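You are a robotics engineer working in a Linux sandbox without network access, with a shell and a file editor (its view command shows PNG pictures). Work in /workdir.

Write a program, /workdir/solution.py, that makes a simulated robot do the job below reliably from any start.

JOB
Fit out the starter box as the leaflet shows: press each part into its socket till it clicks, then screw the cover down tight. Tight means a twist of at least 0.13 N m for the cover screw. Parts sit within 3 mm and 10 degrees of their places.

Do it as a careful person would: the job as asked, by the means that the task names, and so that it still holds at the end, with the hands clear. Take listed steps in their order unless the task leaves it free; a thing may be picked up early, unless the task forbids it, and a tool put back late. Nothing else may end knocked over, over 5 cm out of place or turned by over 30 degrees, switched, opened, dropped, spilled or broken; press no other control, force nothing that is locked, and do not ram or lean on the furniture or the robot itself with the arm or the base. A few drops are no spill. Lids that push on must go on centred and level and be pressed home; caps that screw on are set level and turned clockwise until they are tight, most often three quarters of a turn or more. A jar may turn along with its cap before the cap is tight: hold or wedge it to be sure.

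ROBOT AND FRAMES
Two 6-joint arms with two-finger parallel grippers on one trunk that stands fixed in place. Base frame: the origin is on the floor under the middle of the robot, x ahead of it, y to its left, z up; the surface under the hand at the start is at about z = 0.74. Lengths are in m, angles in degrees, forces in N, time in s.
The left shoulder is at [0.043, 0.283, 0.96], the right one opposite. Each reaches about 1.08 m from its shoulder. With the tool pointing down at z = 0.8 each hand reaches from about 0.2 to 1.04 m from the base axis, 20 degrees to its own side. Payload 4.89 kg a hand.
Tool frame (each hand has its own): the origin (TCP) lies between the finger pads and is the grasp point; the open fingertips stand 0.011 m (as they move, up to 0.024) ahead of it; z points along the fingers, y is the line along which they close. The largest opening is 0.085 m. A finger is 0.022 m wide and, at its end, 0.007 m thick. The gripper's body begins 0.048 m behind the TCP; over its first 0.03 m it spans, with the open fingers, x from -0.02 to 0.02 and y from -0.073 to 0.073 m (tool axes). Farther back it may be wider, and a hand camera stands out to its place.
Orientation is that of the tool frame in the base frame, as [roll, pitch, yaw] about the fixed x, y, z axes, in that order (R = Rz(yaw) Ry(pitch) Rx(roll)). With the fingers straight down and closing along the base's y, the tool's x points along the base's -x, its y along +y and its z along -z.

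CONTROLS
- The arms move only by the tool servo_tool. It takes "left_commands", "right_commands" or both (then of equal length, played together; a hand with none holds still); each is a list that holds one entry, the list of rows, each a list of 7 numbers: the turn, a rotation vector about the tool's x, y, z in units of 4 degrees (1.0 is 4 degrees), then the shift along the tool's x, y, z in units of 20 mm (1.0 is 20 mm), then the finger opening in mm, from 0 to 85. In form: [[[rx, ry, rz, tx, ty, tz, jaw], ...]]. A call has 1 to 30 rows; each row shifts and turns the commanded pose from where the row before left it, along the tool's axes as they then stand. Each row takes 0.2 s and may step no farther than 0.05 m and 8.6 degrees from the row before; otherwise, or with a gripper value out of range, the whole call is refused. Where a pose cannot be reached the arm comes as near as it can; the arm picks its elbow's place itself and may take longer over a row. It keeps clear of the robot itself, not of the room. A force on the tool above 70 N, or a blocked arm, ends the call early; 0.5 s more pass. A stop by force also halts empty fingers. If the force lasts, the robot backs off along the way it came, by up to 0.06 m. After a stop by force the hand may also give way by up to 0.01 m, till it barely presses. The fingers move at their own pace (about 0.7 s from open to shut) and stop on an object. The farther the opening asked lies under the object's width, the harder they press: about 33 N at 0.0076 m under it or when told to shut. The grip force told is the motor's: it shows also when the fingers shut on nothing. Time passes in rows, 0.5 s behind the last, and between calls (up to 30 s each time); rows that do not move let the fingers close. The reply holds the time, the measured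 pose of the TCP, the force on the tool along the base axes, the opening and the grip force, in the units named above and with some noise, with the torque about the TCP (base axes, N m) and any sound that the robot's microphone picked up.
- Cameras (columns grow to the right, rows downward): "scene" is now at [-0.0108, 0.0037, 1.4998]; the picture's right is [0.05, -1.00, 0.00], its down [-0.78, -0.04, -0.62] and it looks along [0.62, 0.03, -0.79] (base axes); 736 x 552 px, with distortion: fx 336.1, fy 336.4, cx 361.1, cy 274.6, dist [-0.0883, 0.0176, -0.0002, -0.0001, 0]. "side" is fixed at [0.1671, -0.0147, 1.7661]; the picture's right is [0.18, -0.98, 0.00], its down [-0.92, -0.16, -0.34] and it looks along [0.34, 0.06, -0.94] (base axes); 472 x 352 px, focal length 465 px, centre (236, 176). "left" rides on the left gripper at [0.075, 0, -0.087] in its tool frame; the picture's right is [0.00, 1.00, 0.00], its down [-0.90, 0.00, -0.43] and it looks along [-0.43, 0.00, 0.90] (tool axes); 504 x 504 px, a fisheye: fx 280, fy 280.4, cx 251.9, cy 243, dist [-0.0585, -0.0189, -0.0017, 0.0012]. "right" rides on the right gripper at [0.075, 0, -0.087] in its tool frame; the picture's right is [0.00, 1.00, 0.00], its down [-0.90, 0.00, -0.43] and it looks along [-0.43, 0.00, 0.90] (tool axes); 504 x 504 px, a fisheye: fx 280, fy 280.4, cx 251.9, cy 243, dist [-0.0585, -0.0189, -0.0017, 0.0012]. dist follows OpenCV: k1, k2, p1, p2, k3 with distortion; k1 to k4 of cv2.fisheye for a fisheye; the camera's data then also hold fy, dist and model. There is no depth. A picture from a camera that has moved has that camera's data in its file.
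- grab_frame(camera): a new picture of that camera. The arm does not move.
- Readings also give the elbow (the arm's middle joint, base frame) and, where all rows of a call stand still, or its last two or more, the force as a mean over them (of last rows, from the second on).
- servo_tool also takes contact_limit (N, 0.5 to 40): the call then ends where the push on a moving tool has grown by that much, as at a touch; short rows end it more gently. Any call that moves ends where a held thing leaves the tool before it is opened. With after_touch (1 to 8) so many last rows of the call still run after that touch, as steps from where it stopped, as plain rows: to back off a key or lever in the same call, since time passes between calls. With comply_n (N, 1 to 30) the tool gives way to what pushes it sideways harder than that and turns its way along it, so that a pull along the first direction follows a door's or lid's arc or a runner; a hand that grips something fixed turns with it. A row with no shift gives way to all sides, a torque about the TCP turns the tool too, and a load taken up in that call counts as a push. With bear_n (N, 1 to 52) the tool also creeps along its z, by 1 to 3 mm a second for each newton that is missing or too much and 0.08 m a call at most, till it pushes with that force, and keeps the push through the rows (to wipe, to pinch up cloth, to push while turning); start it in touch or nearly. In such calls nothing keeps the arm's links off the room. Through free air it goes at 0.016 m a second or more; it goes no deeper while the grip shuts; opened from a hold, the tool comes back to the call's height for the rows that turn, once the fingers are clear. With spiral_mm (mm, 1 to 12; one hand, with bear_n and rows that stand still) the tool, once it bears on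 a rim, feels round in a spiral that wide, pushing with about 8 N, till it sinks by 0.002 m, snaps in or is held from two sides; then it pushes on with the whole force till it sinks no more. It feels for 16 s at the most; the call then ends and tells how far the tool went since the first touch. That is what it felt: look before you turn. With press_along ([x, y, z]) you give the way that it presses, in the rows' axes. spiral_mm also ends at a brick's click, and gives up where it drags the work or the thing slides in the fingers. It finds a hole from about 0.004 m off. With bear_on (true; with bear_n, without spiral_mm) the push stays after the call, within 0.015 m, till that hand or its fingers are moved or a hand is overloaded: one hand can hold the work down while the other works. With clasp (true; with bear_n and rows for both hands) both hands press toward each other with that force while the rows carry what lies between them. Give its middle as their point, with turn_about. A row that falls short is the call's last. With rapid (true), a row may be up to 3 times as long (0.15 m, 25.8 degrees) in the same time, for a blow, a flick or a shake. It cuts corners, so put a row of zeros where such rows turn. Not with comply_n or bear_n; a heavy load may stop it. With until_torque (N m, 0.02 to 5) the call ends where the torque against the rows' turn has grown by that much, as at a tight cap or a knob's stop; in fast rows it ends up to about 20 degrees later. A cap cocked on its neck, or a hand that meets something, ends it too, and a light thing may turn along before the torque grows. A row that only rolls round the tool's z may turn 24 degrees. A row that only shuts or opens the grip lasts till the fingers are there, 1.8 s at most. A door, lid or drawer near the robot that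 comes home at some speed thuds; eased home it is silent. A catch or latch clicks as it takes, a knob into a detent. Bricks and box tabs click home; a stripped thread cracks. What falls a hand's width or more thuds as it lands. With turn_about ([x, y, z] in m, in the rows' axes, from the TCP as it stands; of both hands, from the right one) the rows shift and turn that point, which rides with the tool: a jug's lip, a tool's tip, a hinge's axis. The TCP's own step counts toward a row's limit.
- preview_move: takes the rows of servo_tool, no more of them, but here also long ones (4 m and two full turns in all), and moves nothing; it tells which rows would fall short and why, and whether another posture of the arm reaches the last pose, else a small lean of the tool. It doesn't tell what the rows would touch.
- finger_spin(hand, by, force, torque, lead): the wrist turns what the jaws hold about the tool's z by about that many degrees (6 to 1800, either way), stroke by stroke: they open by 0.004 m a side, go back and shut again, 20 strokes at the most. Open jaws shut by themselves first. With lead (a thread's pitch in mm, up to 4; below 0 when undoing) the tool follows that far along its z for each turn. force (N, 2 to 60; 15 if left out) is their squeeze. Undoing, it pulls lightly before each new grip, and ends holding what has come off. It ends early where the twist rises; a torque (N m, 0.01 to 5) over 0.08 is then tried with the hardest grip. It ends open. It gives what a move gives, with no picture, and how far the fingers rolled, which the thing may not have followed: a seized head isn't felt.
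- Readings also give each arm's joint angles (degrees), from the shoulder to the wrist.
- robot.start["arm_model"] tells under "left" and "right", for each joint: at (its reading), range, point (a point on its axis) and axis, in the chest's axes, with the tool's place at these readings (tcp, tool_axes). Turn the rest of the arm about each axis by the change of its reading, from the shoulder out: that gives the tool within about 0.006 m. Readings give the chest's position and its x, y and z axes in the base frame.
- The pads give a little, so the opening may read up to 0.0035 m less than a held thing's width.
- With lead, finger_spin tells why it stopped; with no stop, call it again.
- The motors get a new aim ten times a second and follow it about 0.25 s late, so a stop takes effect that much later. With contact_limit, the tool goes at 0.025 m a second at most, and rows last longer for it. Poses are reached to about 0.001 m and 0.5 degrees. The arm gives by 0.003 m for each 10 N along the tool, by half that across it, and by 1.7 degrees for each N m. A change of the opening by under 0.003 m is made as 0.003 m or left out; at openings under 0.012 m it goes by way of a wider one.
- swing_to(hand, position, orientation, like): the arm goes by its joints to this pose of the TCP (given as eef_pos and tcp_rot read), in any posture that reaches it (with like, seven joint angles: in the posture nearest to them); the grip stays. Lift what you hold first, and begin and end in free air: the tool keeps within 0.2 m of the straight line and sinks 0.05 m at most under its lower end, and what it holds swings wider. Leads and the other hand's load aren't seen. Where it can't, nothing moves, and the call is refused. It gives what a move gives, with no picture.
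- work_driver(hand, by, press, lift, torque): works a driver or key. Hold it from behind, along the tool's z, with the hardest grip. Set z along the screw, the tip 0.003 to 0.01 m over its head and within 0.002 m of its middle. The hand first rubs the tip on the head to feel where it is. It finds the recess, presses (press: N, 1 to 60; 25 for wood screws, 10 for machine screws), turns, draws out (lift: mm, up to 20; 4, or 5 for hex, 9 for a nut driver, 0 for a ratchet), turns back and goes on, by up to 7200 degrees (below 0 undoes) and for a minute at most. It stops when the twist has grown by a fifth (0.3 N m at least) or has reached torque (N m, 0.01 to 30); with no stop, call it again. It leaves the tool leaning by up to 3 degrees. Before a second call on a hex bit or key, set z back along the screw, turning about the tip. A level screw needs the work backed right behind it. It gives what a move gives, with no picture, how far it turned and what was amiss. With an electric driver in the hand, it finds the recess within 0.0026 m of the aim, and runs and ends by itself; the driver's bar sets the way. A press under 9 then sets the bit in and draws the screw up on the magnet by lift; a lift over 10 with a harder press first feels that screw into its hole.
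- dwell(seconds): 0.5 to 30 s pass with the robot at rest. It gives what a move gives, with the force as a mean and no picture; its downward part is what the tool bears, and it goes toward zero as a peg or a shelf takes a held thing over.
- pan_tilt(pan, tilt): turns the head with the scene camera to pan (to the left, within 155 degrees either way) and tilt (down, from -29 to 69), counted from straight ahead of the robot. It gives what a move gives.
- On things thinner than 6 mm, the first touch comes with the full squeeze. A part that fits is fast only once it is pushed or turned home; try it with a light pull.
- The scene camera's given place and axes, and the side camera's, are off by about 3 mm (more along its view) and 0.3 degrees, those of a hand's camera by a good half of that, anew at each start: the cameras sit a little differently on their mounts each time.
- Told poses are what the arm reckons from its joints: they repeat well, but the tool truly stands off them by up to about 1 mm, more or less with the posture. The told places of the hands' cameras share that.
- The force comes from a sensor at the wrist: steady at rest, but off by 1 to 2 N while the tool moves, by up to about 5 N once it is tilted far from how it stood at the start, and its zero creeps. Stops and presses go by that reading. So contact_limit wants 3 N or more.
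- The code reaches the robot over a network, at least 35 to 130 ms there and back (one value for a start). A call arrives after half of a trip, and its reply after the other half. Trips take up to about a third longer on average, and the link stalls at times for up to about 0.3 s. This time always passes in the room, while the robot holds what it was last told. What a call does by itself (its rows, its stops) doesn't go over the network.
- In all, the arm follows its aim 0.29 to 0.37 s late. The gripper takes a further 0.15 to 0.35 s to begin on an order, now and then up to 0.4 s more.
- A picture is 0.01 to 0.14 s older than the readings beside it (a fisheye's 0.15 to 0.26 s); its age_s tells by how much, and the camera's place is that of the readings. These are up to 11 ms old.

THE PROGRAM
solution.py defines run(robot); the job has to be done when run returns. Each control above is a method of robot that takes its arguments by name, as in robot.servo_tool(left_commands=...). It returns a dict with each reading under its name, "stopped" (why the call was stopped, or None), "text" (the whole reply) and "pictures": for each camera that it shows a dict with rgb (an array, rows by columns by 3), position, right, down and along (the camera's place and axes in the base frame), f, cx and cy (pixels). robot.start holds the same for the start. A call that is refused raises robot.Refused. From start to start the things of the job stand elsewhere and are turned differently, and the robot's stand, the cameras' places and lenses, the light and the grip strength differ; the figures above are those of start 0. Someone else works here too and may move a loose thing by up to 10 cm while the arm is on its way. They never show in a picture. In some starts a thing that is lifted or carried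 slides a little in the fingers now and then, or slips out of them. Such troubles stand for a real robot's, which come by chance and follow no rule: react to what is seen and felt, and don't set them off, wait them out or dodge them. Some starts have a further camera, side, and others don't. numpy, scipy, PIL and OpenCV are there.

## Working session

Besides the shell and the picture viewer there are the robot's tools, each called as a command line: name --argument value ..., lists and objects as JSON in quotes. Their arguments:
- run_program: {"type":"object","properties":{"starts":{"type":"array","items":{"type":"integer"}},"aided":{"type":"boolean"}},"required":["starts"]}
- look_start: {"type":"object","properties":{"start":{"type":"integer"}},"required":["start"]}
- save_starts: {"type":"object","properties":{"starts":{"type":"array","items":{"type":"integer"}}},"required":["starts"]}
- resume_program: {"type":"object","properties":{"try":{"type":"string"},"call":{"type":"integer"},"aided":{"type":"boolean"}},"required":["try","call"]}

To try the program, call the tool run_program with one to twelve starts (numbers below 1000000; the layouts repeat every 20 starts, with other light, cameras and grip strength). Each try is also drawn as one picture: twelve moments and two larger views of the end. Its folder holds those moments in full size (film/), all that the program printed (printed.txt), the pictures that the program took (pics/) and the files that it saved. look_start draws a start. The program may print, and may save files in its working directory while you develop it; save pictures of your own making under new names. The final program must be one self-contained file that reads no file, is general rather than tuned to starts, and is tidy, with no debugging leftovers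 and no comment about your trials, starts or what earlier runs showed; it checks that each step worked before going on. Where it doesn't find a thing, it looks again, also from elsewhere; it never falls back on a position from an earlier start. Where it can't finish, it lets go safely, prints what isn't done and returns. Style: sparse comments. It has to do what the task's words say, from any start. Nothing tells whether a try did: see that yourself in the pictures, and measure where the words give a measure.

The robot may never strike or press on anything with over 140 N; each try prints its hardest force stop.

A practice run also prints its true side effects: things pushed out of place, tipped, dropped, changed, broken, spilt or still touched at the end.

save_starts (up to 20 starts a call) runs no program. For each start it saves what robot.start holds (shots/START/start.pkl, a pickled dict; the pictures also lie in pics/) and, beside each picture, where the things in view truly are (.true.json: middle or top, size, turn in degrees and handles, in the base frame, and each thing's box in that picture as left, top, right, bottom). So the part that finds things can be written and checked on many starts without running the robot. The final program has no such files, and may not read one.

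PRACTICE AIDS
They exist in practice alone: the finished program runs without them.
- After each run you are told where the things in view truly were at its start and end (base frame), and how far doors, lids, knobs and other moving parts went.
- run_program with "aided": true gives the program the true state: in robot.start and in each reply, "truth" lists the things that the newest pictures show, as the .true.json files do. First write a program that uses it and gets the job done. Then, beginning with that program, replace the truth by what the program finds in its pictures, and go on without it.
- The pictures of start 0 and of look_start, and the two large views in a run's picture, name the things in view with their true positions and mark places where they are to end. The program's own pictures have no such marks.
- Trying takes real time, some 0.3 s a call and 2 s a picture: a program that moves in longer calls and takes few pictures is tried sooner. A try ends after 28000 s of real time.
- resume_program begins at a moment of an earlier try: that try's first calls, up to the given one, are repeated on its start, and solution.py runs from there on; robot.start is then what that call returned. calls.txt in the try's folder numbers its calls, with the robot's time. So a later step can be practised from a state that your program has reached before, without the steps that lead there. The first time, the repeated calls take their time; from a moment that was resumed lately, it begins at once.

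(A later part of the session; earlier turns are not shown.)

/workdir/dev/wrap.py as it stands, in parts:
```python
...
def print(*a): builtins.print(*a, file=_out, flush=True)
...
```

View /workdir/tmp/a.png

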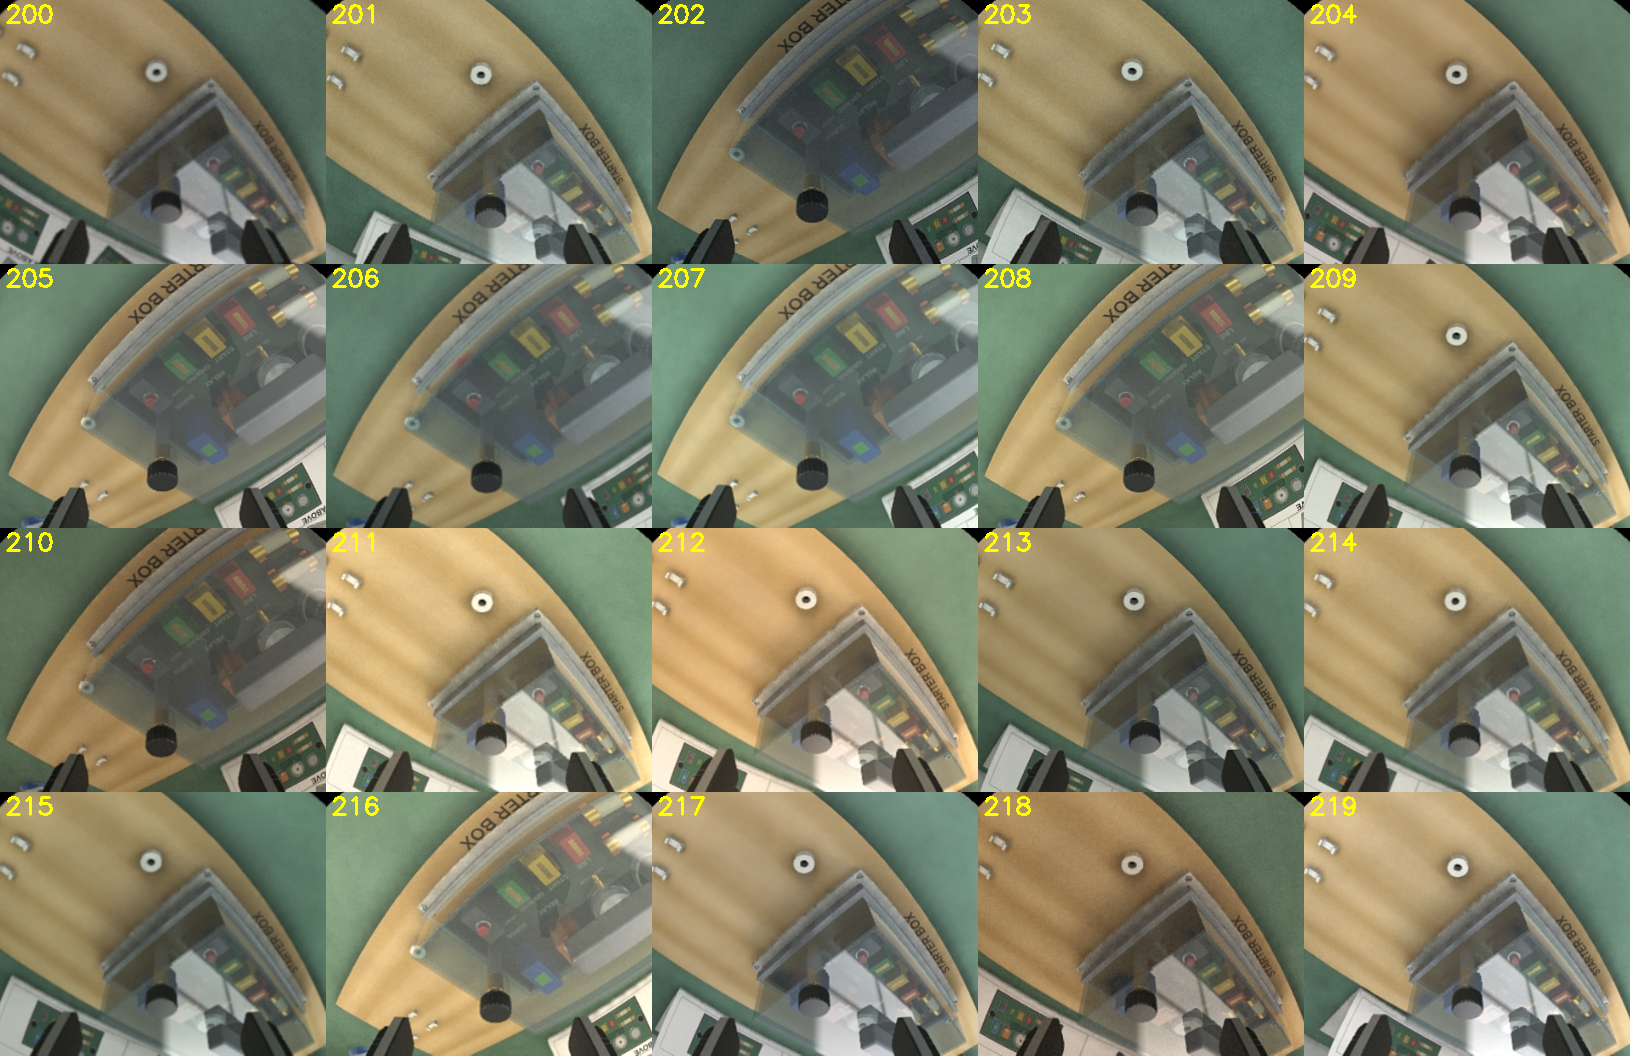

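```bash
cd /workdir && cat > solution.py <<'E'
def run(robot):
    s = robot.start
    print(s.get('stopped'))
    for k in s:
        if 'torque' in k or 'finger_force' in k or 'width' in k:
            print(k, s[k])
E
```

```text
(no output)
```

resume_program --try "046_start219" --call 989

```text
start 219: the program ran to its end; ended at 2632 s after 0 calls; force stops 0; side effects: starter screw0 is still touched; picture: runs/047_start219/film.png
truly, at the start (base frame, m): starter cover middle [0.62, 0.39, 0.798], turned 0.0 degrees; start capacitor middle [0.718, 0.173, 0.774], turned 122.0 degrees; air switch middle [0.713, -0.109, 0.771], turned -71.0 degrees; start relay middle [0.723, -0.199, 0.768], turned -99.0 degrees; surge module middle [0.697, -0.029, 0.766], turned 73.0 degrees; overload breaker middle [0.648, -0.075, 0.765], turned -179.0 degrees; red jumper middle [0.49, 0.075, 0.756], turned 180.0 degrees; yellow jumper middle [0.459, -0.036, 0.747], turned -137.0 degrees; green jumper middle [0.474, 0.006, 0.752], turned -173.0 degrees; cartridge fuse middle [0.62, -0.117, 0.768], turned 0.0 degrees; cartridge fuse middle [0.62, -0.171, 0.768], turned 0.0 degrees; cover screw middle [0.548, 0.292, 0.772], turned -90.0 degrees; cover screw middle [0.548, -0.01, 0.772], turned -90.0 degrees; shop towel middle [0.696, -0.383, 0.756], its own corners [[0.722, -0.404, 0.741], [0.756, -0.316, 0.772], [0.716, -0.275, 0.741], [0.597, -0.489, 0.741]], 27% lying open; starter base middle [0.595, 0.145, 0.793], turned -90.0 degrees; starter kit board middle [0.62, 0.145, 0.755], turned -90.0 degrees
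truly, at the end (base frame, m): starter cover middle [0.596, 0.145, 0.812], turned 90.0 degrees; start capacitor middle [0.625, 0.209, 0.795], turned 72.0 degrees; air switch middle [0.619, 0.156, 0.785], turned -89.0 degrees; start relay middle [0.624, 0.107, 0.787], turned -90.0 degrees; surge module middle [0.625, 0.072, 0.79], turned 90.0 degrees; overload breaker middle [0.562, 0.067, 0.788], turned -90.0 degrees; red jumper middle [0.561, 0.155, 0.781], turned 90.0 degrees; yellow jumper middle [0.561, 0.127, 0.781], turned -90.0 degrees; green jumper middle [0.561, 0.099, 0.781], turned -90.0 degrees; cartridge fuse middle [0.551, 0.203, 0.78], turned 90.0 degrees; cartridge fuse middle [0.58, 0.203, 0.78], turned -90.0 degrees; cover screw middle [0.595, 0.243, 0.834], turned 41.0 degrees; cover screw middle [0.549, -0.01, 0.772], turned -90.0 degrees; starter base middle [0.595, 0.145, 0.793], turned -90.0 degrees; starter kit board middle [0.621, 0.145, 0.755], turned -90.0 degrees; starter box leaflet middle [0.875, 0.207, 0.873], turned -95.0 degrees
None
left_ft_torque [-0.09, 0.2, 0.25]
left_gripper_width 0.0216
left_finger_force 30.7
right_ft_torque [-0.19, 0.2, -0.03]
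right_gripper_width 0.0848
right_finger_force 0.1
```

resume_program --try "046_start215" --call 805

```text
start 215: the program ran to its end; ended at 2384 s after 0 calls; force stops 0; side effects: starter screw1 is still touched; picture: runs/048_start215/film.png
truly, at the start (base frame, m): starter cover middle [0.62, 0.24, 0.798], turned 0.0 degrees; start capacitor middle [0.688, -0.237, 0.774], turned -166.0 degrees; air switch middle [0.656, -0.392, 0.755], turned 89.0 degrees; start relay middle [0.682, -0.289, 0.768], turned -76.0 degrees; surge module middle [0.754, -0.347, 0.758], turned -3.0 degrees; overload breaker middle [0.702, -0.109, 0.765], turned 156.0 degrees; red jumper middle [0.457, -0.35, 0.747], turned -41.0 degrees; yellow jumper middle [0.486, -0.26, 0.747], turned 101.0 degrees; green jumper middle [0.56, -0.203, 0.764], turned -82.0 degrees; cartridge fuse middle [0.62, -0.267, 0.768], turned 0.0 degrees; cartridge fuse middle [0.62, -0.321, 0.768], turned 0.0 degrees; cover screw middle [0.548, 0.142, 0.772], turned -90.0 degrees; cover screw middle [0.548, -0.16, 0.772], turned -90.0 degrees; starter base middle [0.595, -0.005, 0.793], turned -90.0 degrees; starter kit board middle [0.62, -0.005, 0.755], turned -90.0 degrees; shop towel middle [0.696, -0.532, 0.756], its own corners [[0.722, -0.554, 0.741], [0.756, -0.465, 0.772], [0.716, -0.425, 0.741], [0.598, -0.639, 0.741]], 27% lying open
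truly, at the end (base frame, m): starter cover middle [0.596, -0.005, 0.812], turned 90.0 degrees; start capacitor middle [0.625, 0.059, 0.795], turned 138.0 degrees; air switch middle [0.619, 0.005, 0.784], turned -91.0 degrees; start relay middle [0.623, -0.043, 0.787], turned -90.0 degrees; surge module middle [0.625, -0.078, 0.79], turned 90.0 degrees; overload breaker middle [0.562, -0.081, 0.788], turned -90.0 degrees; red jumper middle [0.561, 0.006, 0.781], turned 90.0 degrees; yellow jumper middle [0.561, -0.022, 0.781], turned -90.0 degrees; green jumper middle [0.561, -0.05, 0.781], turned 91.0 degrees; cartridge fuse middle [0.551, 0.054, 0.78], turned 90.0 degrees; cartridge fuse middle [0.58, 0.054, 0.78], turned 90.0 degrees; cover screw middle [0.595, 0.094, 0.834], turned -108.0 degrees; cover screw middle [0.595, -0.102, 0.834], turned -120.0 degrees; starter base middle [0.595, -0.004, 0.793], turned -90.0 degrees; starter kit board middle [0.62, -0.005, 0.755], turned -90.0 degrees; starter box leaflet middle [0.872, 0.01, 0.873], turned -86.0 degrees
None
left_ft_torque [-0.22, -0.17, 0.0]
left_gripper_width 0.0851
left_finger_force 0.1
right_ft_torque [0.15, 0.04, 0.29]
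right_gripper_width 0.0221
right_finger_force 36.9
```

resume_program --try "043_start200" --call 985

```text
start 200: the program ran to its end; ended at 2918 s after 0 calls; force stops 0; side effects: starter screw1 is still touched; picture: runs/049_start200/film.png
truly, at the start (base frame, m): starter cover middle [0.575, 0.332, 0.798], turned 4.0 degrees; start capacitor middle [0.633, -0.34, 0.757], turned 133.0 degrees; air switch middle [0.735, -0.24, 0.758], turned 168.0 degrees; start relay middle [0.677, -0.068, 0.768], turned 10.0 degrees; surge module middle [0.678, 0.003, 0.766], turned -91.0 degrees; overload breaker middle [0.708, -0.314, 0.748], turned 43.0 degrees; red jumper middle [0.514, -0.236, 0.764], turned 153.0 degrees; yellow jumper middle [0.411, -0.202, 0.747], turned -102.0 degrees; green jumper middle [0.458, -0.206, 0.764], turned 127.0 degrees; cartridge fuse middle [0.57, -0.217, 0.768], turned 0.0 degrees; cartridge fuse middle [0.57, -0.271, 0.768], turned 0.0 degrees; cover screw middle [0.498, 0.192, 0.772], turned -90.0 degrees; cover screw middle [0.498, -0.11, 0.772], turned -90.0 degrees; shop towel middle [0.646, -0.482, 0.756], its own corners [[0.672, -0.504, 0.741], [0.706, -0.415, 0.772], [0.666, -0.375, 0.741], [0.547, -0.589, 0.741]], 27% lying open; crumpled work shirt middle [0.629, 0.532, 0.786], its own corners (two of the hem, then the upper outer ends) [[0.586, 0.434, 0.742], [0.604, 0.465, 0.741], [0.668, 0.435, 0.771], [0.654, 0.436, 0.744]], the middle of its top edge [0.65, 0.59, 0.819], 13% lying open; starter base middle [0.545, 0.045, 0.793], turned -90.0 degrees
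truly, at the end (base frame, m): starter cover middle [0.545, 0.046, 0.812], turned 90.0 degrees; start capacitor middle [0.575, 0.11, 0.795], turned 34.0 degrees; air switch middle [0.569, 0.056, 0.783], turned -90.0 degrees; start relay middle [0.573, 0.008, 0.787], turned -90.0 degrees; surge module middle [0.575, -0.028, 0.79], turned 89.0 degrees; overload breaker middle [0.512, -0.031, 0.788], turned 91.0 degrees; red jumper middle [0.511, 0.056, 0.781], turned 90.0 degrees; yellow jumper middle [0.511, 0.028, 0.781], turned -90.0 degrees; green jumper middle [0.511, 0.0, 0.781], turned -90.0 degrees; cartridge fuse middle [0.501, 0.104, 0.78], turned 90.0 degrees; cartridge fuse middle [0.53, 0.104, 0.78], turned -89.0 degrees; cover screw middle [0.545, 0.144, 0.834], turned 67.0 degrees; cover screw middle [0.545, -0.052, 0.834], turned -150.0 degrees; starter base middle [0.545, 0.046, 0.793], turned -90.0 degrees; starter kit board middle [0.57, 0.045, 0.755], turned -90.0 degrees; starter box leaflet middle [0.841, -0.039, 0.873], turned -89.0 degrees
stopped in row 3 (right hand): the torque grew by the amount asked; the commanded pose is now the measured one
left_ft_torque [0.16, 0.0, 0.02]
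left_gripper_width 0.0851
left_finger_force 0.1
right_ft_torque [-0.13, 0.17, -0.17]
right_gripper_width 0.0215
right_finger_force 41.3
```

```bash
cd /workdir && cp tmp/final_v2.py solution.py && cmp solution.py runs/046_start219/solution.py && echo restored && grep -n "^TWIST\|TWIST =" solution.py
```

```text
restored
1059:TWIST = 0.18
```

```bash
cd /workdir && sed -n '/^class Hand/,/^class [A-GI-Z]/p' solution.py | sed -n 1,150p; for d in runs/04[3-6]_start*; do echo -n "$d: "; python - "$d" <<'E'
import sys
L=[l.split() for l in open(sys.argv[1]+'/calls.txt') if l[0].isdigit()]
out=[]
for i,l in enumerate(L):
    if l[-1]=='finger_spin' and L[i+1][-1]!='finger_spin':
        out.append((l[0], [round(float(L[i+k+1][1])-float(L[i+k][1]),1) for k in range(5)]))
print(out)
E
done
```

```text
class Hand:
    def __init__(self, robot, side):
        self.robot, self.side, self.sign = robot, side, 1 if side == 'right' else -1
        self.root = 1000 * (np.array(robot.start['arm_model'][side]['point'][0]) + robot.start['chest position'])
        self.home = pose((360, -440 * self.sign, self.root[2] + 90), DOWN)
        self.camera, self.jaw, self.held, self.hold, self.clicked = Camera(), WIDE, None, None, False
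        self.read(robot.start)

    def read(self, reply):
        R = Rotation.from_euler('xyz', reply[self.side + '_tcp_rot'], degrees=True).as_matrix()
        self.T = pose(1000 * np.array(reply[self.side + '_eef_pos']), R)
        self.width, self.stopped = 1000 * reply[self.side + '_gripper_width'], reply.get('stopped')
        heard = str(reply.get('heard') or '')
        if 'snap' in heard or 'pop' in heard:
            self.clicked = heard.rfind('snap') > heard.rfind('pop')
        if self.held:
            self.held.T = self.T @ inv(self.hold)

    def parked(self):
        return np.linalg.norm((self.T - self.home)[:3, 3]) < 20

    def wrist(self, p, z):
        """The wrist's middle, the normal of the arm's plane and the direction of the wrist's link."""
        middle = p - 242 * z
        x, y = np.moveaxis(middle - self.root, -1, 0)[:2]
        heading = np.arctan2(y, x) - self.sign * np.arcsin(127 / np.maximum(np.hypot(x, y), 127))
        across = np.stack([-np.sin(heading), np.cos(heading), 0 * heading], -1)
        return middle, across, unit(np.cross(z, across))

    def twist(self, T):
        link = self.wrist(T[..., :3, 3], T[..., :3, 2])[2]
        return np.arctan2((link * T[..., :3, 1]).sum(-1), -(link * T[..., :3, 0]).sum(-1))

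    def ease(self, T):
        """Positive where the arm reaches the pose, up to 1 where it does so easily."""
        middle, across, link = self.wrist(T[..., :3, 3], T[..., :3, 2])
        stretch = np.linalg.norm(middle - 100 * link - 127 * self.sign * across - self.root, axis=-1)
        folded = -self.sign * (T[..., :3, 2] * across).sum(-1)
        return np.min([(790 - stretch) / 50, (stretch - 190) / 50, (168 - np.degrees(abs(self.twist(T)))) / 25,
                       (-T[..., 2, 2] - 0.45) * 20, (0.8 - folded) * 15], 0).clip(None, 1)

    def room(self, T, things, width, spare=0, rough=False, most=6):
        """The least clearance of hand and wrist at these poses."""
        points, margin = feelers(width, spare, rough)
        middle, across, link = self.wrist(T[..., :3, 3], T[..., :3, 2])
        joints = np.stack([middle, middle - 100 * link, middle - 100 * link - 127 * self.sign * across], -2)
        return np.minimum((gap(things, place(T, points), most + 8) - margin).min(-1),
                          gap(things, joints, most + 70).min(-1) - 70).clip(None, most)

    def path(self, a, b, step=45, degrees=8):
        """Poses from a to b that start and stop gently and never wind the wrist through its limit."""
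        n, first, last = 1, self.twist(a), self.twist(b)
        while True:
            u = (1 - np.cos(np.linspace(0, np.pi, n + 1)))[:, None] / 2
            p, z = a[:3, 3] + u * (b - a)[:3, 3], unit(a[:3, 2] + u * (b - a)[:3, 2])
            link, twist = self.wrist(p, z)[2], first + u * (last - first)
            x = -link * np.cos(twist) - np.cross(z, link) * np.sin(twist)
            poses = pose(p, np.stack([x, np.cross(z, x), z], -1))
            excess = max(np.linalg.norm(np.diff(p, axis=0), axis=1).max() / step,
                         angle(poses[1:], poses[:-1]).max() / degrees)
            if excess <= 1:
                return list(poses[1:])
            n = max(n + 1, int(n * min(excess, 4)))

    def run(self, poses, **options):
        last = self.T
        for i in range(0, len(poses), 30):
            rows = []
            for T in poses[i:i + 30]:
                step, last = inv(last) @ T, T
                turned = Rotation.from_matrix(step[:3, :3]).as_rotvec(degrees=True)
                rows.append(np.r_[turned / 4, step[:3, 3] / 20, self.jaw].tolist())
            self.read(self.robot.servo_tool(**{self.side + '_commands': [rows]}, **options))
            if self.held and (self.width < 0.65 * self.held.gripped or 'left the tool' in (self.stopped or '')):
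                self.held.last, self.held.T, self.held = self.held.T, None, None
                raise Setback('it slipped out of the fingers')
            if self.stopped:
                if not options:
                    raise Setback(self.stopped)
                break

    def go(self, *stops, exact=False):
        poses, last = [], self.T
        for T in stops:
            poses += self.path(last, T, *((30, 6) if self.held else ()))
            last = T
        self.run(poses + [last] * 2)
        for _ in range(3):
            off = np.linalg.norm((self.T - last)[:3, 3]) + angle(self.T, last)
            if off < (0.5 if exact else 4):
                return
            self.run(self.path(self.T, last) + [last] * 2)
        if off > 4:
            raise Setback('the arm fell short')

    def lower(self, T, limit=4):
        """Go gently to the pose or to a touch. Returns how far short of it the hand stopped."""
        count = int(np.linalg.norm((T - self.T)[:3, 3]) / 2.5) + 1
        self.run(pose(np.linspace(self.T[:3, 3], T[:3, 3], count + 1)[1:], T[:3, :3]), contact_limit=limit)
        return (self.T - T)[2, 3]

    def bear(self, force, **options):
        """Push straight down with that force."""
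        self.run([self.T] * 6, bear_n=force, press_along=(-self.T[2, :3]).tolist(), **options)

    def set_jaw(self, opening):
        if opening != self.jaw:
            self.jaw = opening
            self.run([self.T])

    def picture(self):
        return self.robot.grab_frame(camera=self.side)['pictures'][self.side]

    def check_hold(self, picture):
        """See whether the held part has slid or swung in the fingers, and allow for a small slide."""
        part, shot, results = self.held, Shot(picture, self.camera), []
        expected, fingers = part.T, [Thing('fingers', gripper(part.gripped, 0.5)[:4], self.T)]
        pads = self.T @ pose((tip(part.gripped) - 6) * Z)
        for slide, swing in grid(np.arange(0, 28, 3), [0, -10, 10, -20, 20, -30, 30]):
            part.T = pads @ spin(swing * Y) @ inv(pads) @ raised(expected, -slide)
            share = refine(part, [shot], fingers, [0.8, 0.8, 1.5, 1, 3, 1], (5, 3, 2), axes=self.T[:3, :3])
            results.append((share * np.sqrt(filling(part, shot, fingers)[1]), part.T))
        quality, shifted = max(results, key=lambda r: r[0])
        part.T = shifted if quality > results[0][0] + 0.25 else expected
        self.hold = inv(part.T) @ self.T
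        if angle(part.T, expected) > 7 or (expected - part.T)[2, 3] > 12:
            raise Setback('it has shifted in the fingers')


# ---------------------------------------------------------------- planning a grip

# hold: the tool's pose in the part's frame. goal: the part's pose when it is put down.
Move = namedtuple('Move', 'hold width goal merit')

# What a grip must have: a patch of that size, that far behind the fingertips, and room round the hand.
# weight is what the patch's size counts for against the room, step is how finely the grip's depth is chosen.
Demand = namedtuple('Demand', 'patch behind room weight step')
FIRM, SHALLOW = Demand(6, 2.5, 0.8, 0.25, 1.5), Demand(2.5, 0.5, 0.3, 1.5, 0.75)


def pinches(part):
    """For each pinch from above: the tool's pose in the part's frame, the width and the smaller patch touched."""
    up, closings = part.T[2, :3], [Z, -Z, X, -X, Y, -Y]
    if part.round:
        closings[2:] = FULL_TURN[:, :3, :3] @ (unit(np.cross(Z, up)) if abs(up[2]) < 0.99 else Y)
    corners = np.vstack([s.corners for s in part.grips])
    skin, normals = map(np.vstack, zip(*(s.skin(1.5) for s in part.grips)))
    for y in closings:
        low, high = (corners @ y).min(), (corners @ y).max()
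        if abs(y @ up) < 0.6 and high - low < 56:
runs/043_start200: [('843', [2.0, 1.6, 2.4, 1.4, 1.4]), ('982', [2.0, 1.6, 1.1, 1.4, 1.4])]
runs/043_start201: [('671', [1.9, 1.4, 1.9, 1.3, 1.3]), ('717', [1.9, 1.5, 3.1, 1.3, 1.3])]
runs/043_start202: [('752', [1.9, 1.3, 1.9, 1.3, 1.3]), ('798', [1.8, 1.6, 2.7, 1.3, 1.3])]
runs/043_start203: [('636', [1.9, 1.3, 1.9, 1.2, 1.3]), ('683', [1.9, 1.5, 3.1, 1.3, 1.2])]
runs/043_start204: [('737', [2.1, 1.4, 2.0, 1.5, 1.4]), ('781', [2.1, 1.4, 2.0, 1.4, 1.5])]
runs/044_start205: [('670', [1.9, 1.4, 2.2, 1.3, 1.2]), ('718', [1.8, 1.2, 1.9, 1.2, 1.3])]
runs/044_start206: [('901', [2.0, 1.5, 3.1, 1.3, 1.4]), ('948', [2.0, 1.6, 2.3, 1.3, 1.4])]
runs/044_start207: [('741', [1.9, 1.3, 1.9, 1.3, 1.3]), ('787', [1.9, 1.4, 2.7, 1.3, 1.3])]
runs/044_start208: [('732', [1.9, 1.3, 1.9, 1.3, 1.3]), ('778', [1.9, 1.3, 3.1, 1.3, 1.3])]
runs/044_start209: [('759', [2.0, 1.6, 2.0, 1.4, 1.4]), ('803', [2.0, 1.4, 2.4, 1.4, 1.4])]
runs/045_start210: [('704', [2.0, 1.5, 2.0, 1.3, 1.3]), ('752', [2.0, 1.7, 2.3, 1.4, 1.3])]
runs/045_start211: [('681', [1.9, 1.4, 1.9, 1.4, 1.3]), ('729', [2.0, 1.5, 2.5, 1.6, 1.3])]
runs/045_start212: [('637', [2.0, 1.7, 1.9, 1.6, 1.3]), ('684', [2.0, 1.5, 2.1, 1.4, 1.3])]
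runs/045_start213: [('824', [1.8, 1.3, 1.9, 1.3, 1.3]), ('867', [1.8, 1.3, 2.7, 1.2, 1.3])]
runs/045_start214: [('670', [1.9, 1.6, 1.9, 1.3, 1.3]), ('717', [1.9, 1.5, 2.3, 1.3, 1.4])]
runs/046_start215: [('756', [2.0, 1.6, 1.9, 1.6, 1.4]), ('802', [2.0, 1.8, 2.5, 1.4, 1.4])]
runs/046_start216: [('679', [1.9, 1.2, 2.6, 1.3, 1.2]), ('726', [1.9, 1.2, 3.1, 1.2, 1.3])]
runs/046_start217: [('701', [1.9, 1.3, 2.0, 1.3, 1.3]), ('747', [2.0, 1.3, 1.9, 1.3, 1.4])]
runs/046_start218: [('677', [2.0, 1.6, 2.0, 1.4, 1.4]), ('722', [2.0, 1.4, 2.4, 1.4, 1.4])]
runs/046_start219: [('986', [2.0, 1.4, 2.7, 1.4, 1.4]), ('1033', [1.9, 1.6, 2.0, 1.3, 1.4])]
```

```bash
cd /workdir && cat > solution.py <<'E'
import numpy as np
def show(tag, r):
    print(tag, 'yaw', r['right_tcp_rot'], 'pos', r['right_eef_pos'], 'F', r['right_wrist_force'], 'T', r['right_ft_torque'],
          'w', r['right_gripper_width'], r['right_finger_force'], r.get('stopped'), r.get('heard'))
    for t in r.get('truth') or []:
        if 'screw' in str(t.get('name', '')): print('    ', t)
def run(robot):
    show('after stroke', robot.start)
    def go(tag, rows, **k):
        r = robot.servo_tool(right_commands=[[[0, 0, a / 4, 0, 0, 0, j] for a, j in rows]], **k)
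        show(tag, r); return r
    go('open', [(0, 32)])
    go('rest', [(0, 32)] * 3)
    go('shut', [(0, 0)])
    go('rest', [(0, 0)] * 3)
    for i in range(14):
        go('turn %d' % i, [(0.5, 0), (0.5, 0), (0, 0), (0, 0)])
    go('open', [(0, 32)])
E
```

```text
(no output)
```

resume_program --try "043_start200" --call 985

```text
start 200: the program ran to its end; ended at 2947 s after 19 calls; force stops 0; side effects: none; picture: runs/050_start200/film.png
truly, at the start (base frame, m): starter cover middle [0.575, 0.332, 0.798], turned 4.0 degrees; start capacitor middle [0.633, -0.34, 0.757], turned 133.0 degrees; air switch middle [0.735, -0.24, 0.758], turned 168.0 degrees; start relay middle [0.677, -0.068, 0.768], turned 10.0 degrees; surge module middle [0.678, 0.003, 0.766], turned -91.0 degrees; overload breaker middle [0.708, -0.314, 0.748], turned 43.0 degrees; red jumper middle [0.514, -0.236, 0.764], turned 153.0 degrees; yellow jumper middle [0.411, -0.202, 0.747], turned -102.0 degrees; green jumper middle [0.458, -0.206, 0.764], turned 127.0 degrees; cartridge fuse middle [0.57, -0.217, 0.768], turned 0.0 degrees; cartridge fuse middle [0.57, -0.271, 0.768], turned 0.0 degrees; cover screw middle [0.498, 0.192, 0.772], turned -90.0 degrees; cover screw middle [0.498, -0.11, 0.772], turned -90.0 degrees; shop towel middle [0.646, -0.482, 0.756], its own corners [[0.672, -0.504, 0.741], [0.706, -0.415, 0.772], [0.666, -0.375, 0.741], [0.547, -0.589, 0.741]], 27% lying open; crumpled work shirt middle [0.629, 0.532, 0.786], its own corners (two of the hem, then the upper outer ends) [[0.586, 0.434, 0.742], [0.604, 0.465, 0.741], [0.668, 0.435, 0.771], [0.654, 0.436, 0.744]], the middle of its top edge [0.65, 0.59, 0.819], 13% lying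 open; starter base middle [0.545, 0.045, 0.793], turned -90.0 degrees
truly, at the end (base frame, m): starter cover middle [0.545, 0.046, 0.812], turned 90.0 degrees; start capacitor middle [0.575, 0.11, 0.795], turned 34.0 degrees; air switch middle [0.569, 0.056, 0.783], turned -90.0 degrees; start relay middle [0.573, 0.008, 0.787], turned -90.0 degrees; surge module middle [0.575, -0.028, 0.79], turned 89.0 degrees; overload breaker middle [0.512, -0.031, 0.788], turned 91.0 degrees; red jumper middle [0.511, 0.056, 0.781], turned 90.0 degrees; yellow jumper middle [0.511, 0.028, 0.781], turned -90.0 degrees; green jumper middle [0.511, 0.0, 0.781], turned -90.0 degrees; cartridge fuse middle [0.501, 0.104, 0.78], turned 90.0 degrees; cartridge fuse middle [0.53, 0.104, 0.78], turned -89.0 degrees; cover screw middle [0.545, 0.144, 0.834], turned 67.0 degrees; cover screw middle [0.545, -0.052, 0.834], turned -161.0 degrees; starter base middle [0.545, 0.046, 0.793], turned -90.0 degrees; starter kit board middle [0.57, 0.045, 0.755], turned -90.0 degrees; starter box leaflet middle [0.841, -0.039, 0.873], turned -89.0 degrees
row 3 (right hand): the torque grew by the amount asked; the commanded pose is now the measured one None
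open yaw [179.4, -0.6, 177.6] pos [0.5443, -0.0531, 0.8609] F [1.1, -0.1, -0.7] T [0.03, 0.18, 0.02] w 0.0326 0.0 None None
rest yaw [179.3, -0.6, 177.6] pos [0.5443, -0.0531, 0.8609] F [1.1, -0.1, -0.5] T [0.01, 0.17, 0.02] w 0.0326 0.2 None None
shut yaw [179.3, -0.6, 177.7] pos [0.5443, -0.0531, 0.861] F [1.6, -0.1, -0.5] T [0.0, 0.23, 0.04] w 0.0215 40.8 None None
rest yaw [179.4, -0.6, 177.7] pos [0.5443, -0.0531, 0.8609] F [1.5, 1.8, -0.5] T [0.0, 0.19, 0.07] w 0.0215 40.5 None None
turn 0 yaw [179.5, -0.6, 176.8] pos [0.5443, -0.053, 0.8609] F [1.1, 1.7, -0.6] T [-0.14, 0.08, 0.15] w 0.0215 40.6 None None
turn 1 yaw [179.5, -0.6, 175.8] pos [0.5443, -0.053, 0.8609] F [0.9, 1.5, -0.8] T [-0.25, 0.12, 0.12] w 0.0215 41.8 None None
turn 2 yaw [179.5, -0.5, 174.9] pos [0.5443, -0.053, 0.8609] F [1.4, 1.8, -0.6] T [-0.36, 0.13, 0.13] w 0.0215 41.1 None None
turn 3 yaw [179.6, -0.5, 173.8] pos [0.5443, -0.0529, 0.8609] F [0.2, -0.1, 0.4] T [0.19, 0.18, 0.05] w 0.0215 40.9 None None
turn 4 yaw [179.6, -0.5, 172.9] pos [0.5443, -0.0529, 0.8609] F [2.4, 0.4, -0.7] T [-0.27, 0.22, 0.14] w 0.0215 40.7 None None
turn 5 yaw [179.6, -0.6, 171.9] pos [0.5443, -0.0529, 0.8608] F [0.8, 1.0, -1.1] T [-0.21, 0.07, 0.17] w 0.0215 40.9 None None
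turn 6 yaw [179.6, -0.6, 170.9] pos [0.5443, -0.0529, 0.8608] F [-0.7, -0.1, 0.5] T [0.04, 0.14, 0.11] w 0.0215 40.7 None None
turn 7 yaw [179.5, -0.6, 169.7] pos [0.5443, -0.0529, 0.8608] F [1.5, 0.8, -0.6] T [-0.09, 0.06, 0.12] w 0.0215 40.4 None None
turn 8 yaw [179.6, -0.6, 168.9] pos [0.5443, -0.0529, 0.8608] F [2.0, 1.6, -0.8] T [-0.18, -0.01, 0.15] w 0.0215 40.7 None None
turn 9 yaw [179.6, -0.6, 167.9] pos [0.5443, -0.0529, 0.8608] F [-0.8, -1.1, 1.3] T [0.2, 0.08, 0.02] w 0.0215 40.3 None None
turn 10 yaw [179.7, -0.6, 167.1] pos [0.5443, -0.0529, 0.8608] F [-0.3, -1.4, 0.5] T [0.13, 0.13, 0.08] w 0.0215 40.8 None None
turn 11 yaw [179.6, -0.6, 165.9] pos [0.5443, -0.0529, 0.8608] F [1.6, -0.9, -0.7] T [0.12, 0.17, 0.11] w 0.0215 40.8 None None
turn 12 yaw [179.6, -0.6, 165.0] pos [0.5443, -0.0529, 0.8608] F [-0.9, -1.3, 1.8] T [0.22, 0.17, 0.08] w 0.0215 40.8 None None
turn 13 yaw [179.7, -0.6, 164.0] pos [0.5443, -0.0529, 0.8608] F [1.5, 1.7, -0.9] T [-0.07, 0.03, 0.17] w 0.0215 40.4 None None
open yaw [179.4, -0.8, 163.6] pos [0.5443, -0.053, 0.8607] F [0.8, 0.4, -0.5] T [-0.04, 0.13, 0.01] w 0.0326 0.0 None None
```

```bash
cd /workdir && cp solution.py tmp/probe.py; cp tmp/final_v2.py solution.py
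```

```text
(no output)
```

```bash
cd /workdir && cat > solution.py <<'E'
import numpy as np
def run(robot):
    def go(rows, **k):
        return robot.servo_tool(right_commands=[[[0, 0, a / 4, 0, 0, 0, j] for a, j in rows]], **k)
    def truth():
        r = robot.grab_frame(camera='scene')
        return [{k: v for k, v in t.items() if k not in ('box', 'size')} for t in r.get('truth') or [] if 'screw' in str(t)]
    print(robot.start['text'])
    go([(0, 32)]); r = go([(0, 32)] * 3)
    print('open', [robot.dwell(seconds=0.5)['right_ft_torque'][2] for _ in range(5)], truth())
    go([(0, 0)]); go([(0, 0)] * 3)
    print('shut', [robot.dwell(seconds=0.5)['right_ft_torque'][2] for _ in range(5)])
    for i in range(22):
        r = go([(2, 0), (2, 0)])
        a = [r['right_ft_torque'][2]] + [robot.dwell(seconds=0.5)['right_ft_torque'][2] for _ in range(6)]
        print(i, r['right_tcp_rot'][2], a, 'median', np.median(a), r.get('stopped'), r.get('heard'), truth() if i % 3 == 2 else '')
    print(robot.dwell(seconds=2)['text'])
    go([(0, 32)])
E
```

```text
(no output)
```

resume_program --try "043_start200" --call 985 --aided true

```text
start 200: the program ran to its end; ended at 3114 s after 178 calls; force stops 0; side effects: none; picture: runs/051_start200/film.png
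truly, at the start (base frame, m): starter cover middle [0.575, 0.332, 0.798], turned 4.0 degrees; start capacitor middle [0.633, -0.34, 0.757], turned 133.0 degrees; air switch middle [0.735, -0.24, 0.758], turned 168.0 degrees; start relay middle [0.677, -0.068, 0.768], turned 10.0 degrees; surge module middle [0.678, 0.003, 0.766], turned -91.0 degrees; overload breaker middle [0.708, -0.314, 0.748], turned 43.0 degrees; red jumper middle [0.514, -0.236, 0.764], turned 153.0 degrees; yellow jumper middle [0.411, -0.202, 0.747], turned -102.0 degrees; green jumper middle [0.458, -0.206, 0.764], turned 127.0 degrees; cartridge fuse middle [0.57, -0.217, 0.768], turned 0.0 degrees; cartridge fuse middle [0.57, -0.271, 0.768], turned 0.0 degrees; cover screw middle [0.498, 0.192, 0.772], turned -90.0 degrees; cover screw middle [0.498, -0.11, 0.772], turned -90.0 degrees; shop towel middle [0.646, -0.482, 0.756], its own corners [[0.672, -0.504, 0.741], [0.706, -0.415, 0.772], [0.666, -0.375, 0.741], [0.547, -0.589, 0.741]], 27% lying open; crumpled work shirt middle [0.629, 0.532, 0.786], its own corners (two of the hem, then the upper outer ends) [[0.586, 0.434, 0.742], [0.604, 0.465, 0.741], [0.668, 0.435, 0.771], [0.654, 0.436, 0.744]], the middle of its top edge [0.65, 0.59, 0.819], 13% lying open; starter base middle [0.545, 0.045, 0.793], turned -90.0 degrees
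truly, at the end (base frame, m): starter cover middle [0.545, 0.046, 0.812], turned 90.0 degrees; start capacitor middle [0.575, 0.109, 0.795], turned 34.0 degrees; air switch middle [0.569, 0.055, 0.783], turned -90.0 degrees; start relay middle [0.573, 0.007, 0.787], turned -90.0 degrees; surge module middle [0.575, -0.029, 0.79], turned 89.0 degrees; overload breaker middle [0.512, -0.031, 0.788], turned 91.0 degrees; red jumper middle [0.511, 0.055, 0.781], turned 90.0 degrees; yellow jumper middle [0.511, 0.027, 0.781], turned -90.0 degrees; green jumper middle [0.511, -0.001, 0.781], turned -90.0 degrees; cartridge fuse middle [0.501, 0.103, 0.78], turned 90.0 degrees; cartridge fuse middle [0.53, 0.103, 0.78], turned -90.0 degrees; cover screw middle [0.545, 0.143, 0.834], turned 67.0 degrees; cover screw middle [0.545, -0.053, 0.834], turned 170.0 degrees; starter base middle [0.545, 0.045, 0.793], turned -90.0 degrees; starter kit board middle [0.57, 0.045, 0.755], turned -90.0 degrees; starter box leaflet middle [0.841, -0.039, 0.873], turned -89.0 degrees
3, 0.02] median 0.07 None None [{'name': 'cover screw', 'centre': [0.545, 0.143, 0.834], 'yaw': 67.0, 'tilt': 0, 'foot_top_z': [0.821, 0.848]}, {'name': 'cover screw', 'centre': [0.545, -0.053, 0.834], 'yaw': 176.0, 'tilt': 0, 'foot_top_z': [0.821, 0.848]}]
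12 126.2 [0.26, 0.1, 0.1, 0.09, 0.08, 0.07, 0.05] median 0.09 None None 
13 122.0 [0.26, 0.11, 0.07, 0.08, 0.03, -0.01, -0.03] median 0.07 None None 
14 118.1 [0.33, 0.16, 0.14, 0.11, 0.03, 0.08, 0.06] median 0.11 None None [{'name': 'cover screw', 'centre': [0.545, 0.143, 0.834], 'yaw': 67.0, 'tilt': 0, 'foot_top_z': [0.821, 0.848]}, {'name': 'cover screw', 'centre': [0.545, -0.053, 0.834], 'yaw': 174.0, 'tilt': 0, 'foot_top_z': [0.821, 0.848]}]
15 114.1 [0.41, 0.15, 0.15, 0.14, 0.12, 0.11, 0.13] median 0.14 None None 
16 110.2 [0.35, 0.17, 0.15, 0.15, 0.14, 0.13, 0.14] median 0.15 None None 
17 106.3 [0.31, 0.15, 0.12, 0.1, 0.1, 0.07, 0.07] median 0.1 None None [{'name': 'cover screw', 'centre': [0.545, 0.143, 0.834], 'yaw': 67.0, 'tilt': 0, 'foot_top_z': [0.821, 0.848]}, {'name': 'cover screw', 'centre': [0.545, -0.053, 0.834], 'yaw': 172.0, 'tilt': 0, 'foot_top_z': [0.821, 0.848]}]
18 102.2 [0.29, 0.14, 0.09, 0.09, 0.09, 0.07, 0.02] median 0.09 None None 
19 98.2 [0.25, 0.16, 0.14, 0.12, 0.12, 0.11, 0.1] median 0.12 None None 
20 94.0 [0.25, 0.12, 0.08, 0.06, 0.01, 0.05, 0.03] median 0.06 None None [{'name': 'cover screw', 'centre': [0.545, 0.143, 0.834], 'yaw': 67.0, 'tilt': 0, 'foot_top_z': [0.821, 0.848]}, {'name': 'cover screw', 'centre': [0.545, -0.053, 0.834], 'yaw': 170.0, 'tilt': 0, 'foot_top_z': [0.821, 0.848]}]
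21 90.3 [0.34, 0.12, 0.15, 0.15, 0.08, 0.14, 0.08] median 0.14 None None 
time: 3111.2
left_eef_pos: [0.3604, 0.4403, 1.0488]
left_tcp_rot: [-179.9, 0.0, -179.9]
left_wrist_force: [-0.4, -1.1, 0.2]
left_mean force: [-0.44, -1.19, 0.27]
left_ft_torque: [0.16, -0.03, 0.04]
left_gripper_width: 0.0851
left_finger_force: 0.1
left_joint angles: [-30.4, -31.4, 0.0, 126.0, 94.6, 89.9, -30.3]
left_elbow: [-0.127, 0.302, 1.3229]
right_eef_pos: [0.5447, -0.0528, 0.8614]
right_tcp_rot: [-179.7, -0.8, 89.8]
right_wrist_force: [-0.5, 0.6, -0.8]
right_mean force: [1.3, -0.02, -0.57]
right_ft_torque: [-0.07, 0.2, 0.08]
right_gripper_width: 0.0215
right_finger_force: 40.8
right_joint angles: [24.1, 25.4, 0.0, 102.4, 127.9, 89.2, 114.3]
right_elbow: [0.224, -0.339, 1.3439]
chest position: [-0.0, -0.0, 0.9599]
chest axes: [[1.0, 0.0, 0.0], [0.0, 1.0, 0.0], [0.0, 0.0, 1.0]]
head pan, tilt: [7.7, 52.3]
```

```bash
cd /workdir && cp solution.py tmp/probe.py; cp tmp/final_v2.py solution.py; cat runs/051*/printed.txt | cut -c1-420
```

```text
time: 2917.5
left_eef_pos: [0.3604, 0.4403, 1.0488]
left_tcp_rot: [-179.9, 0.0, -179.9]
left_wrist_force: [-0.3, -1.1, 0.4]
left_ft_torque: [0.16, 0.0, 0.02]
left_gripper_width: 0.0851
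left_finger_force: 0.1
left_joint angles: [-30.4, -31.4, 0.0, 126.0, 94.6, 89.9, -30.3]
left_elbow: [-0.127, 0.302, 1.3229]
right_eef_pos: [0.5443, -0.0531, 0.8609]
right_tcp_rot: [179.3, -0.6, 176.9]
right_wrist_force: [1.1, 0.4, -0.3]
right_ft_torque: [-0.13, 0.17, -0.17]
right_gripper_width: 0.0215
right_finger_force: 41.3
right_joint angles: [24.0, 25.5, 0.0, 102.3, 127.6, 89.1, 27.1]
right_elbow: [0.2242, -0.339, 1.3441]
right joints allow a turn about the tool's z of: [140.0, -200.0]
chest position: [-0.0, -0.0, 0.9599]
chest axes: [[1.0, 0.0, 0.0], [0.0, 1.0, 0.0], [0.0, 0.0, 1.0]]
head pan, tilt: [7.7, 52.3]
stopped in row 3 (right hand): the torque grew by the amount asked; the commanded pose is now the measured one
open [0.02, 0.02, 0.02, 0.02, 0.02] [{'name': 'cover screw', 'centre': [0.545, 0.144, 0.834], 'yaw': 67.0, 'tilt': 0, 'foot_top_z': [0.821, 0.848]}, {'name': 'cover screw', 'centre': [0.545, -0.052, 0.834], 'yaw': -149.0, 'tilt': 0, 'foot_top_z': [0.821, 0.848]}]
shut [0.05, 0.03, 0.08, 0.07, -0.04]
0 174.0 [0.17, 0.08, 0.07, -0.05, 0.04, 0.05, -0.02] median 0.05 None None 
1 170.2 [0.22, 0.08, 0.08, 0.06, 0.09, -0.07, 0.06] median 0.08 None None 
2 166.2 [0.22, 0.11, 0.1, 0.1, 0.02, -0.02, 0.07] median 0.1 None None [{'name': 'cover screw', 'centre': [0.545, 0.144, 0.834], 'yaw': 67.0, 'tilt': 0, 'foot_top_z': [0.821, 0.848]}, {'name': 'cover screw', 'centre': [0.545, -0.052, 0.834], 'yaw': -160.0, 'tilt': 0, 'foot_top_z': [0.821, 0.848]}]
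3 162.1 [0.29, 0.12, 0.09, 0.1, 0.07, 0.07, 0.05] median 0.09 None None 
4 158.1 [0.33, 0.11, 0.15, 0.02, 0.03, 0.03, 0.02] median 0.03 None None 
5 154.2 [0.28, 0.14, 0.05, 0.04, 0.11, 0.04, 0.09] median 0.09 None None [{'name': 'cover screw', 'centre': [0.545, 0.144, 0.834], 'yaw': 67.0, 'tilt': 0, 'foot_top_z': [0.821, 0.848]}, {'name': 'cover screw', 'centre': [0.545, -0.052, 0.834], 'yaw': -171.0, 'tilt': 0, 'foot_top_z': [0.821, 0.848]}]
6 150.2 [0.37, 0.12, 0.11, 0.11, 0.13, 0.14, 0.07] median 0.12 None None 
7 146.3 [0.37, 0.19, 0.14, 0.09, 0.13, 0.12, 0.12] median 0.13 None None 
8 142.5 [0.35, 0.23, 0.11, 0.12, 0.12, 0.14, 0.07] median 0.12 None None [{'name': 'cover screw', 'centre': [0.545, 0.144, 0.834], 'yaw': 67.0, 'tilt': 0, 'foot_top_z': [0.821, 0.848]}, {'name': 'cover screw', 'centre': [0.545, -0.052, 0.834], 'yaw': 180.0, 'tilt': 0, 'foot_top_z': [0.821, 0.848]}]
9 138.4 [0.37, 0.2, 0.15, 0.14, 0.13, 0.13, 0.13] median 0.14 None None 
10 134.4 [0.34, 0.19, 0.17, 0.12, 0.13, 0.1, 0.07] median 0.13 None None 
11 130.0 [0.17, 0.14, 0.11, 0.07, 0.07, 0.03, 0.02] median 0.07 None None [{'name': 'cover screw', 'centre': [0.545, 0.143, 0.834], 'yaw': 67.0, 'tilt': 0, 'foot_top_z': [0.821, 0.848]}, {'name': 'cover screw', 'centre': [0.545, -0.053, 0.834], 'yaw': 176.0, 'tilt': 0, 'foot_top_z': [0.821, 0.848]}]
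12 126.2 [0.26, 0.1, 0.1, 0.09, 0.08, 0.07, 0.05] median 0.09 None None 
13 122.0 [0.26, 0.11, 0.07, 0.08, 0.03, -0.01, -0.03] median 0.07 None None 
14 118.1 [0.33, 0.16, 0.14, 0.11, 0.03, 0.08, 0.06] median 0.11 None None [{'name': 'cover screw', 'centre': [0.545, 0.143, 0.834], 'yaw': 67.0, 'tilt': 0, 'foot_top_z': [0.821, 0.848]}, {'name': 'cover screw', 'centre': [0.545, -0.053, 0.834], 'yaw': 174.0, 'tilt': 0, 'foot_top_z': [0.821, 0.848]}]
15 114.1 [0.41, 0.15, 0.15, 0.14, 0.12, 0.11, 0.13] median 0.14 None None 
16 110.2 [0.35, 0.17, 0.15, 0.15, 0.14, 0.13, 0.14] median 0.15 None None 
17 106.3 [0.31, 0.15, 0.12, 0.1, 0.1, 0.07, 0.07] median 0.1 None None [{'name': 'cover screw', 'centre': [0.545, 0.143, 0.834], 'yaw': 67.0, 'tilt': 0, 'foot_top_z': [0.821, 0.848]}, {'name': 'cover screw', 'centre': [0.545, -0.053, 0.834], 'yaw': 172.0, 'tilt': 0, 'foot_top_z': [0.821, 0.848]}]
18 102.2 [0.29, 0.14, 0.09, 0.09, 0.09, 0.07, 0.02] median 0.09 None None 
19 98.2 [0.25, 0.16, 0.14, 0.12, 0.12, 0.11, 0.1] median 0.12 None None 
20 94.0 [0.25, 0.12, 0.08, 0.06, 0.01, 0.05, 0.03] median 0.06 None None [{'name': 'cover screw', 'centre': [0.545, 0.143, 0.834], 'yaw': 67.0, 'tilt': 0, 'foot_top_z': [0.821, 0.848]}, {'name': 'cover screw', 'centre': [0.545, -0.053, 0.834], 'yaw': 170.0, 'tilt': 0, 'foot_top_z': [0.821, 0.848]}]
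21 90.3 [0.34, 0.12, 0.15, 0.15, 0.08, 0.14, 0.08] median 0.14 None None 
time: 3111.2
left_eef_pos: [0.3604, 0.4403, 1.0488]
left_tcp_rot: [-179.9, 0.0, -179.9]
left_wrist_force: [-0.4, -1.1, 0.2]
left_mean force: [-0.44, -1.19, 0.27]
left_ft_torque: [0.16, -0.03, 0.04]
left_gripper_width: 0.0851
left_finger_force: 0.1
left_joint angles: [-30.4, -31.4, 0.0, 126.0, 94.6, 89.9, -30.3]
left_elbow: [-0.127, 0.302, 1.3229]
right_eef_pos: [0.5447, -0.0528, 0.8614]
right_tcp_rot: [-179.7, -0.8, 89.8]
right_wrist_force: [-0.5, 0.6, -0.8]
right_mean force: [1.3, -0.02, -0.57]
right_ft_torque: [-0.07, 0.2, 0.08]
right_gripper_width: 0.0215
right_finger_force: 40.8
right_joint angles: [24.1, 25.4, 0.0, 102.4, 127.9, 89.2, 114.3]
right_elbow: [0.224, -0.339, 1.3439]
chest position: [-0.0, -0.0, 0.9599]
chest axes: [[1.0, 0.0, 0.0], [0.0, 1.0, 0.0], [0.0, 0.0, 1.0]]
head pan, tilt: [7.7, 52.3]
```

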